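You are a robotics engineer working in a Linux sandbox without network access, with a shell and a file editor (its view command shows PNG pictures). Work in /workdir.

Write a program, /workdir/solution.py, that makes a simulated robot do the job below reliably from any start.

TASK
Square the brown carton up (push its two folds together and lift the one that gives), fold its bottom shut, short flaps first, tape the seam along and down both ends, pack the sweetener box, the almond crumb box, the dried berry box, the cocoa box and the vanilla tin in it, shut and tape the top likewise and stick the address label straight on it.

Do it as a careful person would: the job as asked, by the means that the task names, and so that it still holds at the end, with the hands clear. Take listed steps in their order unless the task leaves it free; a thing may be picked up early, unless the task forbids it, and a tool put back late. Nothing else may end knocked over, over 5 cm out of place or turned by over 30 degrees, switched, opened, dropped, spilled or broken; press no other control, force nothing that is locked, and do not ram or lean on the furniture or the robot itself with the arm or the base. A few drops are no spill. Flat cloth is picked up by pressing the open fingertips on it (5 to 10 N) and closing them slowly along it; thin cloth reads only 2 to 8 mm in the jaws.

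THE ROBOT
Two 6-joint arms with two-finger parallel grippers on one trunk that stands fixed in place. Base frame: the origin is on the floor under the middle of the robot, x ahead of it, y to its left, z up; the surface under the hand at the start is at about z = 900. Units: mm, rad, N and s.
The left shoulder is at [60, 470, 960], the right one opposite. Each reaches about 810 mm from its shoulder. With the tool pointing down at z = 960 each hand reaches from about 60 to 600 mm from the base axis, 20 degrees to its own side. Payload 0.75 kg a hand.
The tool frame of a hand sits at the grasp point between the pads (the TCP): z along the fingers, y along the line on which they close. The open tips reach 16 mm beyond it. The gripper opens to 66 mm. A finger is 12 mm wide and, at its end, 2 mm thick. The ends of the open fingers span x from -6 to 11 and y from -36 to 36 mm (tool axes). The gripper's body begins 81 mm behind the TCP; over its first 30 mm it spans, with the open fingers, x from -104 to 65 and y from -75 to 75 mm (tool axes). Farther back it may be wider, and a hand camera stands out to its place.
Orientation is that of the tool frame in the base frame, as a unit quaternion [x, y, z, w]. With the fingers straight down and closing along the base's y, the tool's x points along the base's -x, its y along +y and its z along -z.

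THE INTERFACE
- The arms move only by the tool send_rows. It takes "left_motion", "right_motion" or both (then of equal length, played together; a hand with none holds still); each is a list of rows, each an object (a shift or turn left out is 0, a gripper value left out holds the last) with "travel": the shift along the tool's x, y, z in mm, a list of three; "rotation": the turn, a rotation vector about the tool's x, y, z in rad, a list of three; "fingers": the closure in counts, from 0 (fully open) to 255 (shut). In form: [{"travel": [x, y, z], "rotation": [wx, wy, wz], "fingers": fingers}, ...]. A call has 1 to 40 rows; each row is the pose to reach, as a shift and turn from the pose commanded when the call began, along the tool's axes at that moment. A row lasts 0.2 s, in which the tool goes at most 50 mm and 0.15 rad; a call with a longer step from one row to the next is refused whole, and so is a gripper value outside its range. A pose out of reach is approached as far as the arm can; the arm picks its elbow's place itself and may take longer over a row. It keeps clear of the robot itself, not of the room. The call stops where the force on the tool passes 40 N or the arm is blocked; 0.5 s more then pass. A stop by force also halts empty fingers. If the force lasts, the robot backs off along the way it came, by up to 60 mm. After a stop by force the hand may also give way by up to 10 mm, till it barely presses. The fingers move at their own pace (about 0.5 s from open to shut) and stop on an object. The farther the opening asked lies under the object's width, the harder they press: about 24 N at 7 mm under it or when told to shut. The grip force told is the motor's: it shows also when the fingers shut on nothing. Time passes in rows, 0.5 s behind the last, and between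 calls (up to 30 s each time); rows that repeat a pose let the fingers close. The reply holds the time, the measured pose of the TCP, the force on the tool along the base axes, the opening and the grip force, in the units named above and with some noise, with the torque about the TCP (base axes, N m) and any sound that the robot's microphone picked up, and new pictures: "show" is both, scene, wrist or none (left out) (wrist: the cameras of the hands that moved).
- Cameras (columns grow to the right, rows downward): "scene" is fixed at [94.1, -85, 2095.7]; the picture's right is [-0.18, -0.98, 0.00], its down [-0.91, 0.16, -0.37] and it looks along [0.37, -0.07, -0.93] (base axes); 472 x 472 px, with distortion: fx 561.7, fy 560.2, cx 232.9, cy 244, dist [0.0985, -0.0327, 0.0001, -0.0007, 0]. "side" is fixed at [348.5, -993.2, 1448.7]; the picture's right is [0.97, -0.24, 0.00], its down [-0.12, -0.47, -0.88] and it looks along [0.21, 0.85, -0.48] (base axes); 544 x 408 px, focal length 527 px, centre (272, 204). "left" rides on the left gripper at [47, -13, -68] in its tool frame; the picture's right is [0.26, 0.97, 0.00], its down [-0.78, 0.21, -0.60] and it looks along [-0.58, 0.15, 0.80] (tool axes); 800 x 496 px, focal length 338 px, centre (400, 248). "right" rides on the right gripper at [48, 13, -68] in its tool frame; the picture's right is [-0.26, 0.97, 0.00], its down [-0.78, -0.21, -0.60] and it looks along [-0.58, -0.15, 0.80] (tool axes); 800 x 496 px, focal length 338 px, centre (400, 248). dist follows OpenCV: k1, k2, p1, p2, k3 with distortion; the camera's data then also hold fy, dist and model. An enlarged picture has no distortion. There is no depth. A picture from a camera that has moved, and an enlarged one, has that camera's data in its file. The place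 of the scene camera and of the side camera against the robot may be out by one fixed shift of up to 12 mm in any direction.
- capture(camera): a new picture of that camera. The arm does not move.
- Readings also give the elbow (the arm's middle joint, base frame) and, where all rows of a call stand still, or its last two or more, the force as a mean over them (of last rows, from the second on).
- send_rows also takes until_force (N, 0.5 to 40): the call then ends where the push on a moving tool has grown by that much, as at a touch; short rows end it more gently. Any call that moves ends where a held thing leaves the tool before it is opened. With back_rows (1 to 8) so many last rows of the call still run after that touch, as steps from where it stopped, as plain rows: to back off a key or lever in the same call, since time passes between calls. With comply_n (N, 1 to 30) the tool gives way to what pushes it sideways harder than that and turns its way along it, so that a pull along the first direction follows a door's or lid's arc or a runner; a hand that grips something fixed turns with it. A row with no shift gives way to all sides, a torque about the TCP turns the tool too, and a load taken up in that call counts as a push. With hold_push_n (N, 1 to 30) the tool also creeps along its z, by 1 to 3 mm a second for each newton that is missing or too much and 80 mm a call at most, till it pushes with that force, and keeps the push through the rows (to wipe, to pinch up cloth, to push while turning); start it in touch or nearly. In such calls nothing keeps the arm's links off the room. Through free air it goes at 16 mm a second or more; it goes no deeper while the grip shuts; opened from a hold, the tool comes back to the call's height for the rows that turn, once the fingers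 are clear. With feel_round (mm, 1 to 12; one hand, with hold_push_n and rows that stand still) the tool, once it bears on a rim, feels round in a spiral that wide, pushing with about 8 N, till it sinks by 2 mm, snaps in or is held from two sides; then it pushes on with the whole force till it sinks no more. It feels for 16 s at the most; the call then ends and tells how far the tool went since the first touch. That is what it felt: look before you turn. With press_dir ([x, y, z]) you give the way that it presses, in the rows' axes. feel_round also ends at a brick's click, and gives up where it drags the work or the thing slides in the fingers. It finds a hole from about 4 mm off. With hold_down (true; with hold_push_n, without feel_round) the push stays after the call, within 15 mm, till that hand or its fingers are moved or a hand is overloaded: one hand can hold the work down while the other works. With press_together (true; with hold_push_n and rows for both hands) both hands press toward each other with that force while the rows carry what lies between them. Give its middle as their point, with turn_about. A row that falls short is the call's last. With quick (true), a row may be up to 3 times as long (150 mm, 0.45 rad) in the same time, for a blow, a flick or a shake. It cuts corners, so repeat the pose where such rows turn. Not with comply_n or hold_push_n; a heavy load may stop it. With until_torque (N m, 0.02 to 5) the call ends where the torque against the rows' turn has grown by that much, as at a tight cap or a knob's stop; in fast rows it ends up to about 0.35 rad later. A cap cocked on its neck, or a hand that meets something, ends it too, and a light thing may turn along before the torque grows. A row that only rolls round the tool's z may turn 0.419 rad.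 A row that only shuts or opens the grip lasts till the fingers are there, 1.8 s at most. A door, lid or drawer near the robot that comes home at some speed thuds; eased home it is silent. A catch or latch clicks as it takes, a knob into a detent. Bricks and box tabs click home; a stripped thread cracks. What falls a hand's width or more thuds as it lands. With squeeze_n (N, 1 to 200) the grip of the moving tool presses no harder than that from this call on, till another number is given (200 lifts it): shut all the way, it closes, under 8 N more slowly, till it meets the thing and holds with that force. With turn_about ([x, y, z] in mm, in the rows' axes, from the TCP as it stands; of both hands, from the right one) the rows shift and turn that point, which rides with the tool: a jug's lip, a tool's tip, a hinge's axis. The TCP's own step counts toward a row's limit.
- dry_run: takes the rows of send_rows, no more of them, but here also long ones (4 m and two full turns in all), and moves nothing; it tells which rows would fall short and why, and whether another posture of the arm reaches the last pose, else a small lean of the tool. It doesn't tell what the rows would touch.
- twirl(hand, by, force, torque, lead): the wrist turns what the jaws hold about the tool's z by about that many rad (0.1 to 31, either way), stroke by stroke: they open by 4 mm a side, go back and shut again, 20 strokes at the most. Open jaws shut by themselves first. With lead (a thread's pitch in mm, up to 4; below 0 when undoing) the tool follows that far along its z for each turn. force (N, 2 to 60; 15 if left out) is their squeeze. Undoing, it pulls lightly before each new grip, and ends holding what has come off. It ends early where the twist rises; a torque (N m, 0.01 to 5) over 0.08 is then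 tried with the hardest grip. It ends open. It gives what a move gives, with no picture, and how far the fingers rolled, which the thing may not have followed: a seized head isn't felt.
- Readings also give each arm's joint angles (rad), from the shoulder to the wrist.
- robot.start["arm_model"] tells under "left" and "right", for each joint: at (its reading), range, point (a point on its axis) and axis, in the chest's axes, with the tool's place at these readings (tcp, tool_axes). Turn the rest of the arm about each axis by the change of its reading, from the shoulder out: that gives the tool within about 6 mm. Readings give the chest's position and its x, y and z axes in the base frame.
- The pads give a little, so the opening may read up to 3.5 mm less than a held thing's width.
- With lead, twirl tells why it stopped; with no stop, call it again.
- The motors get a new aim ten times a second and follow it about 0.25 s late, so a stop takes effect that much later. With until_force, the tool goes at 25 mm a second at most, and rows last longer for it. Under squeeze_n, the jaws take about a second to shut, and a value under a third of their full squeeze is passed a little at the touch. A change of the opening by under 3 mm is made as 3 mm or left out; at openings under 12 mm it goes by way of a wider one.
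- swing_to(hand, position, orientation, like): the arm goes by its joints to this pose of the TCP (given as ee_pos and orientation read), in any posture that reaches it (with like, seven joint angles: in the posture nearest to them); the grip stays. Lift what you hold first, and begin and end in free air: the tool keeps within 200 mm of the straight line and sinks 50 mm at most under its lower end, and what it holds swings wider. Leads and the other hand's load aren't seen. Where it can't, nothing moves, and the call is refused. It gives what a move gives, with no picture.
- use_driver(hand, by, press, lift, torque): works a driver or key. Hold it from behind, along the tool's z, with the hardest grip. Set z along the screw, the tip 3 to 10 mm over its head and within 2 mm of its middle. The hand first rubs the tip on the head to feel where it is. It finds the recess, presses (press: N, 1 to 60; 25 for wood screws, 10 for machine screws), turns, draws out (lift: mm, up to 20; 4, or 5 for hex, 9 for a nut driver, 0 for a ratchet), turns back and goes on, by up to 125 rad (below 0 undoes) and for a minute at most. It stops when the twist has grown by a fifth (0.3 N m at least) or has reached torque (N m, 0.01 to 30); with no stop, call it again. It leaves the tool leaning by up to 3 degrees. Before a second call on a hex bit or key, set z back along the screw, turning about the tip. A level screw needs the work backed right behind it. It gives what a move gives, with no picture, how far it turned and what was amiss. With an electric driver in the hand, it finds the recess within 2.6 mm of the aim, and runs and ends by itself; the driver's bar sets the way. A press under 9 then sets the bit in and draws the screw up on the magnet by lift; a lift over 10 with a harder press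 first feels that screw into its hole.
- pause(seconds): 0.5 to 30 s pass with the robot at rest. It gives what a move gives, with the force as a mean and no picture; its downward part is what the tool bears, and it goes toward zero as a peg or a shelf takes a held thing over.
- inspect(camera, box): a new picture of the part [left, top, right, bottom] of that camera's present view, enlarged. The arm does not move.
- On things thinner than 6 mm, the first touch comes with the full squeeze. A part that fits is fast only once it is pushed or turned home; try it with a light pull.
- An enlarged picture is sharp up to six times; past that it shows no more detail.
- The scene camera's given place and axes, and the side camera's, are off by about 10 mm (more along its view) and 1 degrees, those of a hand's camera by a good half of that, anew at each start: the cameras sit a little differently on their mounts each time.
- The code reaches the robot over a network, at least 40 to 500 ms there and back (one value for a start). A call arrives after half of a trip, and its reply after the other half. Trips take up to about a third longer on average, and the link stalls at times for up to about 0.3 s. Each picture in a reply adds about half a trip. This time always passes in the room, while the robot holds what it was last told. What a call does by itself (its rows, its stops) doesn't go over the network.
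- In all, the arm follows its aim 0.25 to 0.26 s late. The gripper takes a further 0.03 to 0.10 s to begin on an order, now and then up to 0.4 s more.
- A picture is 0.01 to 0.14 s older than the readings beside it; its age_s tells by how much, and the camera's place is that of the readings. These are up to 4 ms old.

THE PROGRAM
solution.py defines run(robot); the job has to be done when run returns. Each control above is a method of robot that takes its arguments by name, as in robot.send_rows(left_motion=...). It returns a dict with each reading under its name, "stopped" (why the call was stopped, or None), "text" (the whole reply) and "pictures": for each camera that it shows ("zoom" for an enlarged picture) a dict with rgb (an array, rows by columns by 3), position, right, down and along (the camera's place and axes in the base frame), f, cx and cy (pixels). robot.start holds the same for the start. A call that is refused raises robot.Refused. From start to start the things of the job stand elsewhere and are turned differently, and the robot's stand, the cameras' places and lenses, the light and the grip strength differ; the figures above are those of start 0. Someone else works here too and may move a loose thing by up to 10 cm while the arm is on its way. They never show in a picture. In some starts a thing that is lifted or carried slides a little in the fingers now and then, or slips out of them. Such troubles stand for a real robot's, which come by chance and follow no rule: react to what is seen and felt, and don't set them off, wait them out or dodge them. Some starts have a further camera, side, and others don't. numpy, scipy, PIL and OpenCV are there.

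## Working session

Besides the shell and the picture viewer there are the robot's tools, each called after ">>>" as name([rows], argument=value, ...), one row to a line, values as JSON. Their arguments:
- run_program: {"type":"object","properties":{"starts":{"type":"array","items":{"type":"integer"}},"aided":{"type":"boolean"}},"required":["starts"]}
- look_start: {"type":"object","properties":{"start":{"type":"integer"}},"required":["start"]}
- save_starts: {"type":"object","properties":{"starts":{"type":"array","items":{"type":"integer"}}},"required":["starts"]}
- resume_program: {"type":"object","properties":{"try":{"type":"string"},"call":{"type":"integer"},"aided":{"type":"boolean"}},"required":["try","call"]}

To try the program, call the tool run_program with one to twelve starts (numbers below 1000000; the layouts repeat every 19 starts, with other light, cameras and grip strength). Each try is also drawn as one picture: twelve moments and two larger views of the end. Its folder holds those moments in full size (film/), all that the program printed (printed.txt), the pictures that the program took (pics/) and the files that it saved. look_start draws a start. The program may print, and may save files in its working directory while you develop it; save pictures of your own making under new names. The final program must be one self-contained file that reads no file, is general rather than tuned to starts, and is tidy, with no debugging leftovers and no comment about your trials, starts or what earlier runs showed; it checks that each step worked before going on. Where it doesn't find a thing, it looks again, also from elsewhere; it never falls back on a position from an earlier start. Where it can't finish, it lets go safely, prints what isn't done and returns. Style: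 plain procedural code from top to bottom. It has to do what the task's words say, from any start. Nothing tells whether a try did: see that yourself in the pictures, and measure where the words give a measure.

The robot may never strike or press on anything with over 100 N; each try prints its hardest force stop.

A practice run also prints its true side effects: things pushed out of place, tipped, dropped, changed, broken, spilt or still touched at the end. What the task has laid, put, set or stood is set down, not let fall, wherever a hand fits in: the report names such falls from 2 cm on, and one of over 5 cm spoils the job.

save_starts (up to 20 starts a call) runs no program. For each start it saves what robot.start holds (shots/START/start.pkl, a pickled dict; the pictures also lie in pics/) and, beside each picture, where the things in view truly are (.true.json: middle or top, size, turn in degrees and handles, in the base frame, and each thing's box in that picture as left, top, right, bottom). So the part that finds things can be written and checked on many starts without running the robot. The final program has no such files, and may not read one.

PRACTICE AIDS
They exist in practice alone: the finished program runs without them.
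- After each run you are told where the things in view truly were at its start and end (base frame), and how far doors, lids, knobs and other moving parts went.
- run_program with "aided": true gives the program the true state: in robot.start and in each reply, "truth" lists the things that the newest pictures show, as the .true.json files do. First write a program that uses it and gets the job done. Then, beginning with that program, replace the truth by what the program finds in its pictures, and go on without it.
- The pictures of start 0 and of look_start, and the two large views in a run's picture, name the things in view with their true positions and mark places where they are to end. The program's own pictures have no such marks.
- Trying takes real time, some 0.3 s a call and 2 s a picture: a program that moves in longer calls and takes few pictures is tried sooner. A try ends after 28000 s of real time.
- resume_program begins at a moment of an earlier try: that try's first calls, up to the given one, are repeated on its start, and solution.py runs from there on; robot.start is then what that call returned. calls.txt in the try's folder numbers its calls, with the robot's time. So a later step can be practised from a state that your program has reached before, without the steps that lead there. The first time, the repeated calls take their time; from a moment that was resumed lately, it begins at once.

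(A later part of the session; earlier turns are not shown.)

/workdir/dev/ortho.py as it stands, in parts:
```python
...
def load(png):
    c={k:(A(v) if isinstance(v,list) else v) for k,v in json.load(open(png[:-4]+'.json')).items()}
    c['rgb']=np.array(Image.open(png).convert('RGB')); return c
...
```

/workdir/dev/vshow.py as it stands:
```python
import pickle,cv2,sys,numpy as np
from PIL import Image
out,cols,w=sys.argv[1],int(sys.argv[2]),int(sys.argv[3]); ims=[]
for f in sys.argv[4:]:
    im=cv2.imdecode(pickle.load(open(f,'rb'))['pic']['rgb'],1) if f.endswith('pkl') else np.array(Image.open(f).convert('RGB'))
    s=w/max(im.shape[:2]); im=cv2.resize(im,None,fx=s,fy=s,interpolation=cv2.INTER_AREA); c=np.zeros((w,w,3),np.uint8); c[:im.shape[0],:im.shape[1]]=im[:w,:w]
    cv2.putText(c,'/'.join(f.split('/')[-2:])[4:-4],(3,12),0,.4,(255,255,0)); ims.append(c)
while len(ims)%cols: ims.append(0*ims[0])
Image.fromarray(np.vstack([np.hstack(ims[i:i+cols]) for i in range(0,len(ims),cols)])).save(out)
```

View /workdir/pics/m.png

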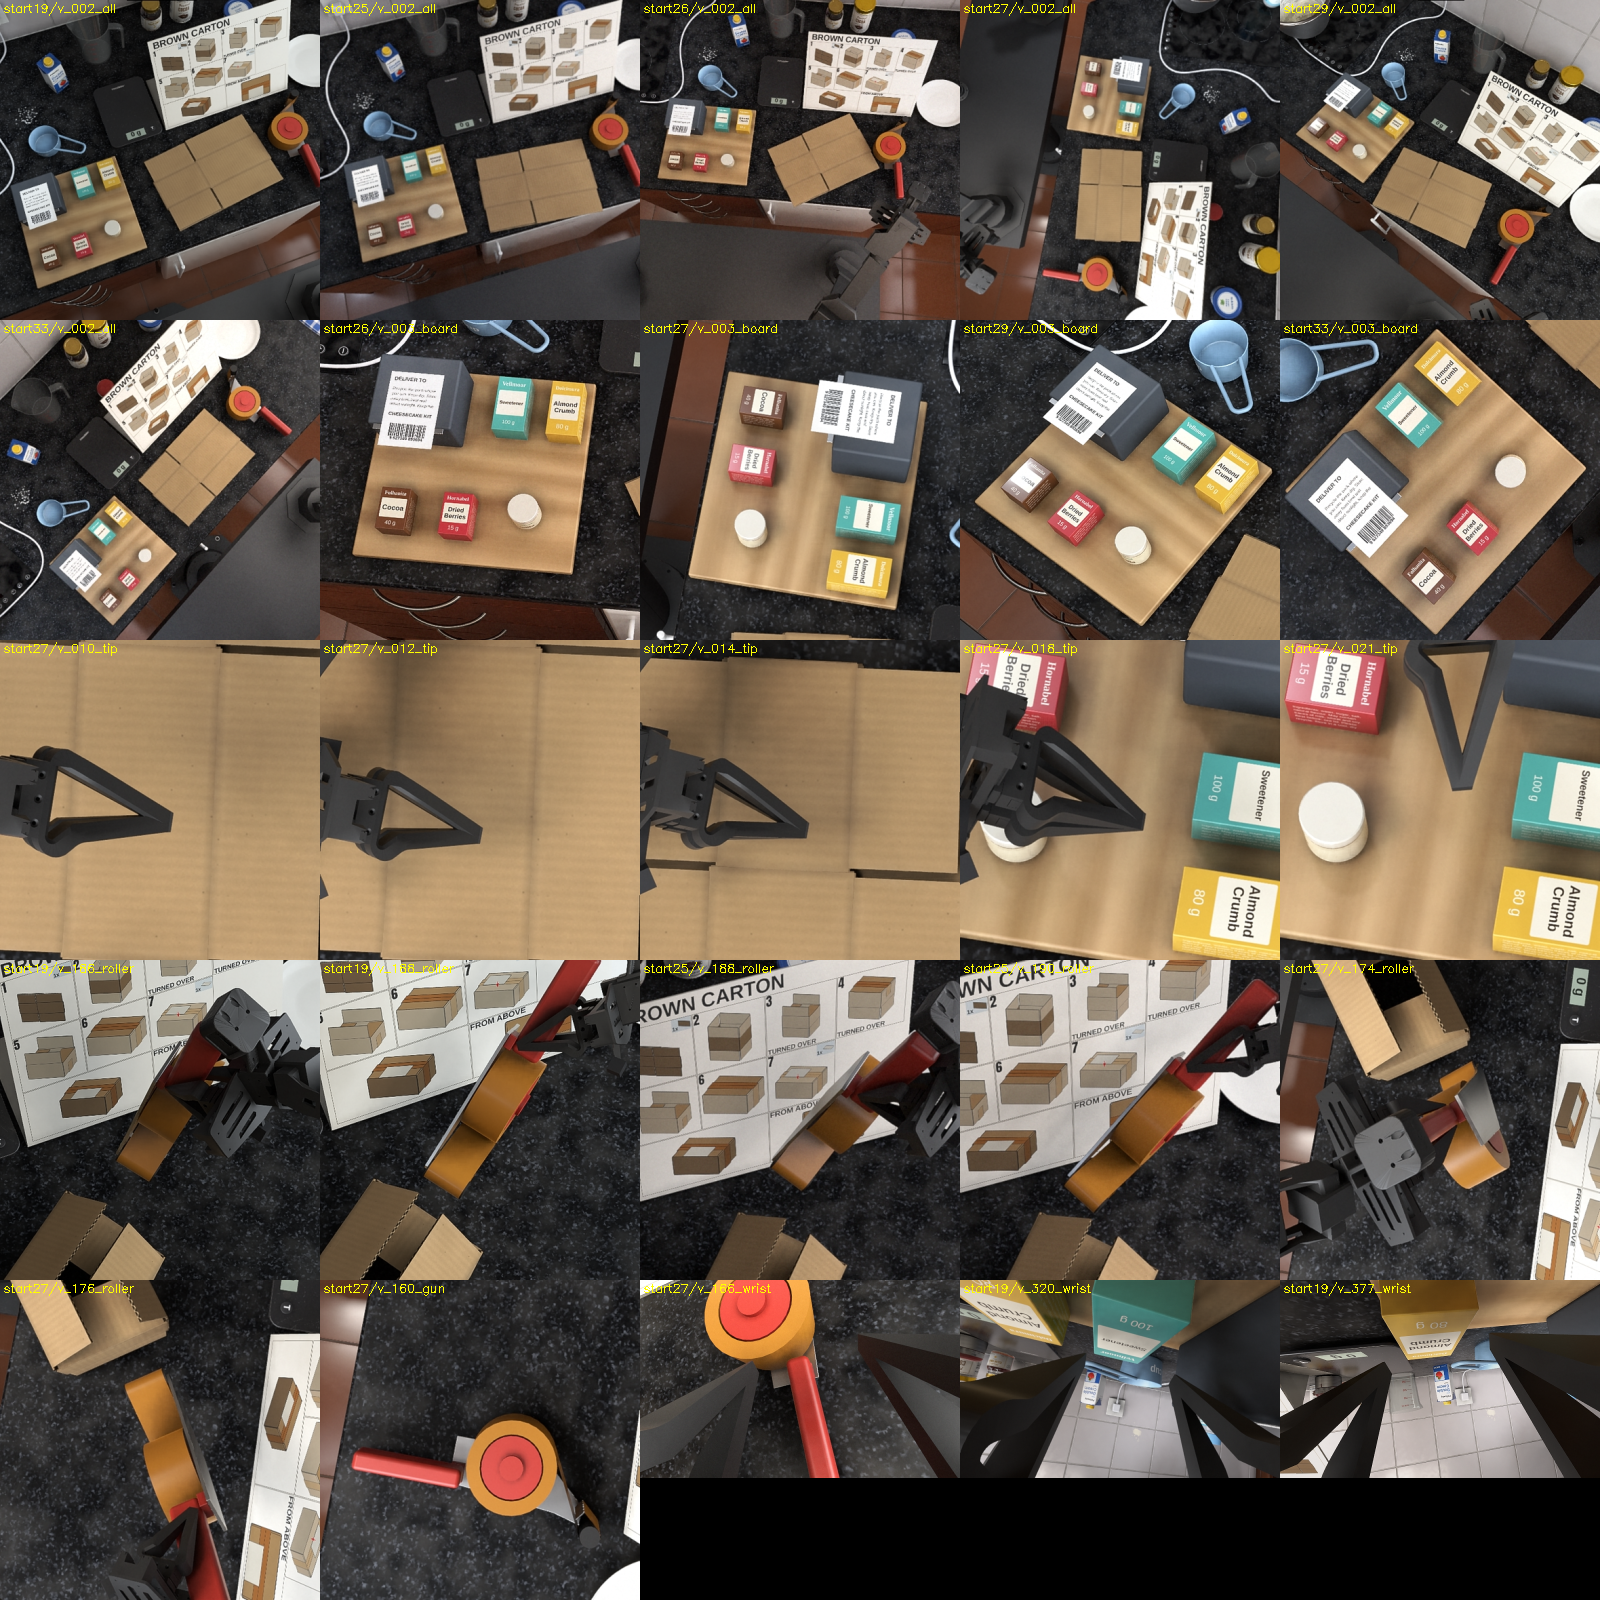

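```bash
cd /workdir && cat > dev/cstat.py <<'E'
import json,glob,cv2,numpy as np
np.set_printoptions(precision=2,suppress=True,linewidth=200)
for s in range(19):
    f=f'shots/{s}/pics/000_scene'; im=cv2.imread(f+'.png')[...,::-1].astype(np.float32)/255
    t=json.load(open(f+'.true.json')); t={x['name']:x for x in (t if isinstance(t,list) else t['things'])}
    h=cv2.cvtColor(im,cv2.COLOR_RGB2HSV); m=(h[...,1]<.25)&(h[...,2]>.55)&(h[...,2]<.98); w=im[m].mean(0)
    g=(h[...,1]<.35)&(h[...,2]<.3); o=f'{s:2d} white {w/w.mean()} {np.percentile(h[...,2][m],80):.2f} dark {im[g].mean(0)/im[g].mean()} {im[g].mean():.2f}'
    for n in('brown carton','sweetener box','almond crumb box','dried berry box','cocoa box'):
        if n not in t: continue
        b=np.array(t[n]['box'] if 'box' in t[n] else t[n]['bbox'],float); c=(b[:2]+b[2:])/2; r=(b[2:]-b[:2])*.33
        p=h[int(c[1]-r[1]):int(c[1]+r[1]),int(c[0]-r[0]):int(c[0]+r[0])].reshape(-1,3); p=p[p[:,1]>=np.percentile(p[:,1],50)]
        p[:,0]=(p[:,0]+90)%360-90; q=np.median(p,0); o+=f' {n[:3]} {q[0]:.0f} {q[1]:.2f} {q[2]:.2f}'
    print(o)
E
python3 dev/cstat.py; python3 - <<'E'
import pickle,cv2,numpy as np
d=pickle.load(open('/workdir/runs/080_start27/v_160_gun.pkl','rb')); print({k:v for k,v in d['pic'].items() if k!='rgb'}); print(d['now']['red tape gun'])
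st=pickle.load(open('/workdir/shots/8/start.pkl','rb')); print({k:{a:b for a,b in v.items() if a!='rgb'} for k,v in st['pictures'].items() if k=='scene'})
E
python3 dev/vshow.py pics/m.png 3 530 runs/080_start27/v_160_gun.pkl runs/080_start29/v_004_gun.pkl runs/080_start25/v_190_roller.pkl $(ls runs/*/v_*rollerwrist.pkl | head -2) runs/080_start29/v_*roller.pkl
```

```text
{'position': array([ 546.5, -384.1, 1958.1]), 'right': array([0.991 , 0.1342, 0.    ]), 'down': array([ 0.1327, -0.9797, -0.1501]), 'along': array([-0.0201,  0.1487, -0.9887]), 'f': 1174.5, 'cx': 372.9, 'cy': -198.5, 'age_s': 0.034}
{'name': 'red tape gun', 'centre': [464.0, -636.0, 929.0], 'size': [307.0, 125.0, 58.0], 'yaw': -2.0, 'tilt': 0, 'foot_top_z': [900.0, 958.0], 'handles': [[370.0, -651.0, 929.0]]}
{'scene': {'position': array([ 163.1, -281.1, 2056.2]), 'right': array([ 0.0778, -0.997 ,  0.    ]), 'down': array([-0.9642, -0.0752, -0.2543]), 'along': array([ 0.2535,  0.0198, -0.9671]), 'f': 484.2, 'cx': 232.9, 'cy': 244.0, 'fy': 482.9, 'dist': array([ 0.0985, -0.0327,  0.0001, -0.0007,  0.    ]), 'model': 'radial', 'age_s': 0.13}}Traceback (most recent call last):
  File "/workdir/dev/cstat.py", line 10, in <module>
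    b=np.array(t[n]['box'] if 'box' in t[n] else t[n]['bbox'],float); c=(b[:2]+b[2:])/2; r=(b[2:]-b[:2])*.33
                                                 ~~~~^^^^^^^^
KeyError: 'bbox'
```

View /workdir/pics/m.png

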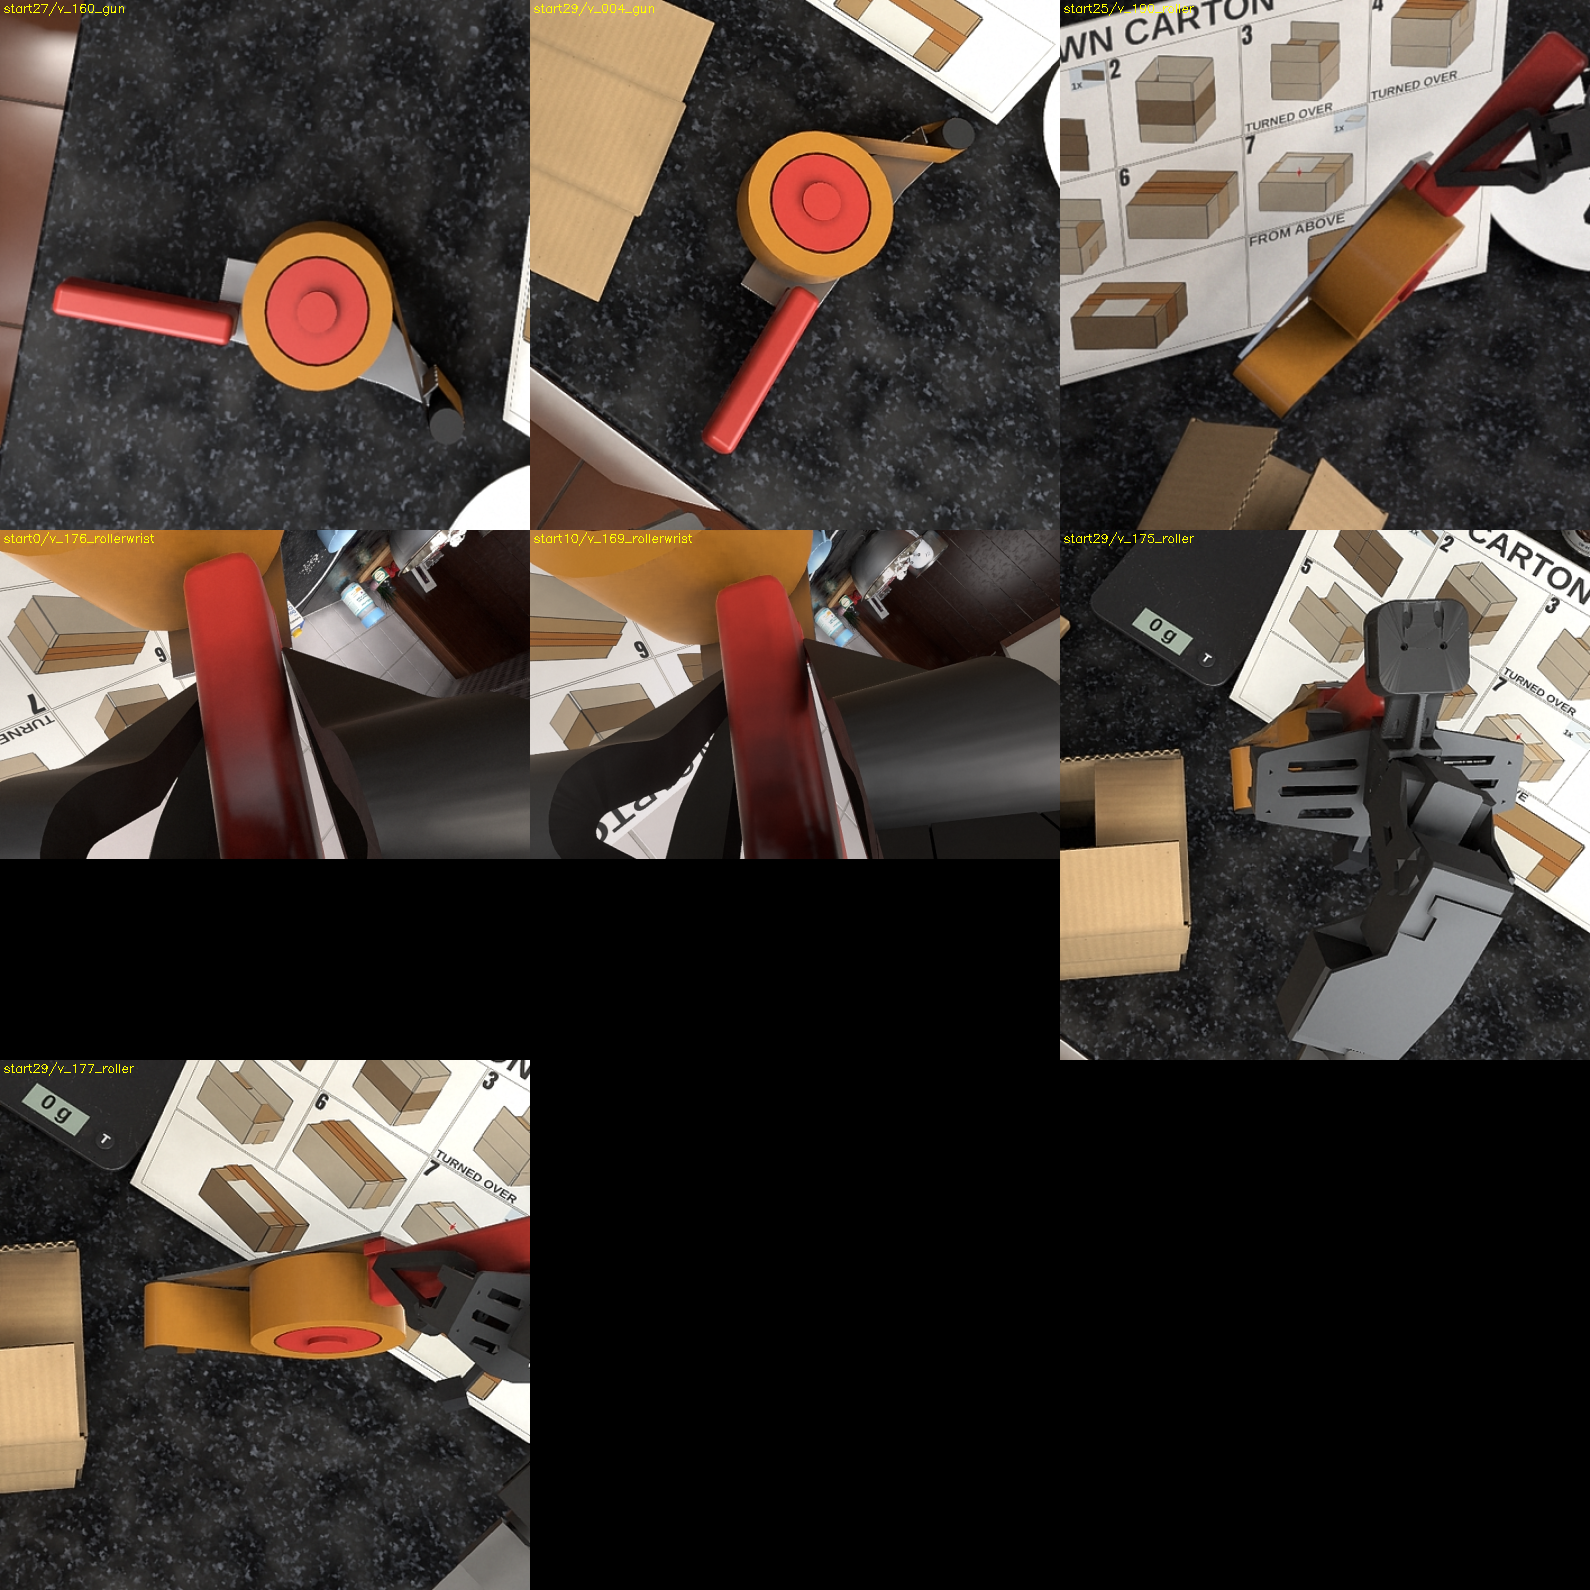

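```bash
cd /workdir && python3 -c "
import json;t=json.load(open('shots/0/pics/000_scene.true.json'));t=t if isinstance(t,list) else t['things'];print(t[0])" && sed -i "s/t\[n\]\['box'\] if 'box' in t\[n\] else t\[n\]\['bbox'\]/next(v for k,v in t[n].items() if 'box' in k or 'px' in k)/" dev/cstat.py && python3 dev/cstat.py
```

```text
{'name': 'brown carton', 'centre': [514.0, -238.0, 902.0], 'size': [210.0, 96.0, 4.0], 'yaw': -83.0, 'tilt': 0, 'foot_top_z': [900.0, 903.0]}Traceback (most recent call last):
  File "/workdir/dev/cstat.py", line 10, in <module>
    b=np.array(next(v for k,v in t[n].items() if 'box' in k or 'px' in k),float); c=(b[:2]+b[2:])/2; r=(b[2:]-b[:2])*.33
               ~~~~^^^^^^^^^^^^^^^^^^^^^^^^^^^^^^^^^^^^^^^^^^^^^^^^^^^^^^
StopIteration
```

```bash
cd /workdir && python3 -c "
import json;t=json.load(open('shots/0/pics/000_scene.true.json'));print(type(t),list(t)[:5] if isinstance(t,dict) else '', str(t.get('boxes'))[:300])" && sed -i "s/t=json.load(open(f+'.true.json'));/t=json.load(open(f+'.true.json')); B=t['boxes'];/; s/next(v for k,v in t\[n\].items() if 'box' in k or 'px' in k)/B[n]/; s/if n not in t:/if n not in B:/" dev/cstat.py && python3 dev/cstat.py
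```

```text
<class 'dict'> ['time_s', 'things'] NoneTraceback (most recent call last):
  File "/workdir/dev/cstat.py", line 5, in <module>
    t=json.load(open(f+'.true.json')); B=t['boxes']; t={x['name']:x for x in (t if isinstance(t,list) else t['things'])}
                                         ~^^^^^^^^^
KeyError: 'boxes'
```

```bash
cd /workdir && cat > dev/cstat.py <<'E'
import json,glob,cv2,numpy as np
np.set_printoptions(precision=2,suppress=True,linewidth=200)
for s in range(19):
  o=f'{s:2d}'
  for cam in('scene','right'):
    f=f'shots/{s}/pics/000_{cam}'; im=cv2.imread(f+'.png')[...,::-1].astype(np.float32)/255
    h=cv2.cvtColor(cv2.GaussianBlur(im,(0,0),.8),cv2.COLOR_RGB2HSV); m=(h[...,1]<.25)&(h[...,2]>.55)&(h[...,2]<.98); w=im[m].mean(0)
    g=(h[...,1]<.35)&(h[...,2]<.3); o+=f' white {w/w.mean()} {np.percentile(h[...,2][m],80):.2f} dark {im[g].mean(0)/im[g].mean()} {im[g].mean():.2f}'
    c=h[(h[...,0]>22)&(h[...,0]<42)&(h[...,1]>.25)&(h[...,2]>.35)]
    if len(c)>500: o+=f' card {np.median(c,0)}'
  print(o)
E
python3 dev/cstat.py
```

```text
 0 white [1.03 0.99 0.98] 0.94 dark [1.01 0.98 1.01] 0.15 card [31.38  0.41  0.61] white [1.07 0.99 0.93] 0.87 dark [1.06 0.98 0.96] 0.15 card [31.94  0.43  0.72]
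 1 white [1.01 1.   0.99] 0.95 dark [0.98 0.98 1.04] 0.16 card [31.97  0.39  0.59] white [1.05 1.   0.95] 0.90 dark [1.02 1.   0.97] 0.15 card [34.33  0.41  0.7 ]
 2 white [1.01 1.   0.99] 0.84 dark [0.99 0.98 1.03] 0.14 card [32.21  0.38  0.55] white [1.04 0.99 0.98] 0.92 dark [1.01 0.98 1.  ] 0.16 card [32.83  0.37  0.69]
 3 white [1.01 1.01 0.99] 0.94 dark [0.97 0.99 1.04] 0.14 card [34.11  0.39  0.59] white [1.06 0.99 0.95] 0.91 dark [1.07 0.98 0.95] 0.15 card [30.52  0.43  0.73]
 4 white [1. 1. 1.] 0.81 dark [0.98 0.99 1.03] 0.14 card [33.78  0.38  0.51] white [1.01 1.   0.99] 0.95 dark [0.99 0.99 1.02] 0.16 card [34.89  0.35  0.71]
 5 white [1.08 1.   0.93] 0.95 dark [1.09 0.98 0.93] 0.13 card [30.18  0.48  0.63] white [1.04 0.99 0.96] 0.91 dark [1.01 0.99 0.99] 0.19 card [33.81  0.38  0.83]
 6 white [1.04 1.   0.95] 0.89 dark [1.02 1.   0.98] 0.15 card [33.22  0.44  0.61] white [1.   1.01 0.99] 0.91 dark [1.   1.   0.99] 0.17 card [35.67  0.4   0.78]
 7 white [1.   1.01 1.  ] 0.93 dark [0.95 1.   1.05] 0.17 card [36.06  0.36  0.66] white [1.05 1.   0.95] 0.86 dark [1.01 0.99 0.99] 0.17 card [34.31  0.39  0.72]
 8 white [1.04 0.99 0.97] 0.94 dark [1.02 0.98 1.01] 0.16 card [30.19  0.42  0.64] white [1.06 0.99 0.95] 0.93 dark [1.04 0.98 0.97] 0.15 card [31.43  0.43  0.66]
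 9 white [0.99 1.01 1.  ] 0.92 dark [0.96 0.99 1.05] 0.14 card [35.23  0.36  0.55] white [1.02 1.   0.98] 0.92 dark [0.98 0.99 1.03] 0.16 card [34.73  0.36  0.66]
10 white [1.02 1.   0.97] 0.91 dark [0.98 0.99 1.03] 0.17 card [33.64  0.4   0.64] white [1.06 0.99 0.95] 0.90 dark [1.05 0.99 0.96] 0.17 card [32.    0.41  0.77]
11 white [1.01 1.01 0.98] 0.95 dark [0.98 1.   1.02] 0.16 card [34.71  0.38  0.63] white [1.05 1.   0.96] 0.94 dark [1.03 0.98 0.98] 0.14 card [32.29  0.4   0.67]
12 white [1.05 0.99 0.96] 0.84 dark [1.06 0.99 0.95] 0.17 card [31.21  0.43  0.71] white [1.07 0.99 0.93] 0.91 dark [1.07 0.99 0.94] 0.18 card [31.83  0.43  0.84]
13 white [1.01 1.   0.99] 0.92 dark [0.98 1.   1.03] 0.16 card [34.76  0.37  0.63] white [1.04 1.   0.96] 0.92 dark [1. 1. 1.] 0.17 card [34.88  0.39  0.72]
14 white [1.01 1.   1.  ] 0.90 dark [0.99 0.99 1.02] 0.17 card [31.97  0.36  0.59] white [1.04 1.   0.96] 0.89 dark [1.02 0.99 0.98] 0.16 card [33.46  0.4   0.76]
15 white [1.04 1.   0.96] 0.96 dark [1.03 0.99 0.98] 0.15 card [32.28  0.43  0.65] white [1.04 1.   0.96] 0.86 dark [1.01 0.99 0.99] 0.16 card [34.21  0.4   0.74]
16 white [1.03 1.01 0.96] 0.94 dark [1.   0.99 1.01] 0.15 card [33.88  0.41  0.6 ] white [1.01 1.   0.99] 0.95 dark [0.99 0.99 1.02] 0.17 card [34.23  0.34  0.76]
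17 white [1.05 1.   0.95] 0.94 dark [1.02 0.98 1.  ] 0.16 card [31.09  0.44  0.67] white [1.07 0.99 0.94] 0.91 dark [1.05 0.98 0.97] 0.18 card [30.21  0.42  0.85]
18 white [1.02 1.01 0.97] 0.94 dark [0.99 1.   1.01] 0.14 card [34.01  0.4   0.63] white [1.03 1.   0.97] 0.93 dark [1.02 0.98 0.99] 0.14 card [32.97  0.4   0.64]
```

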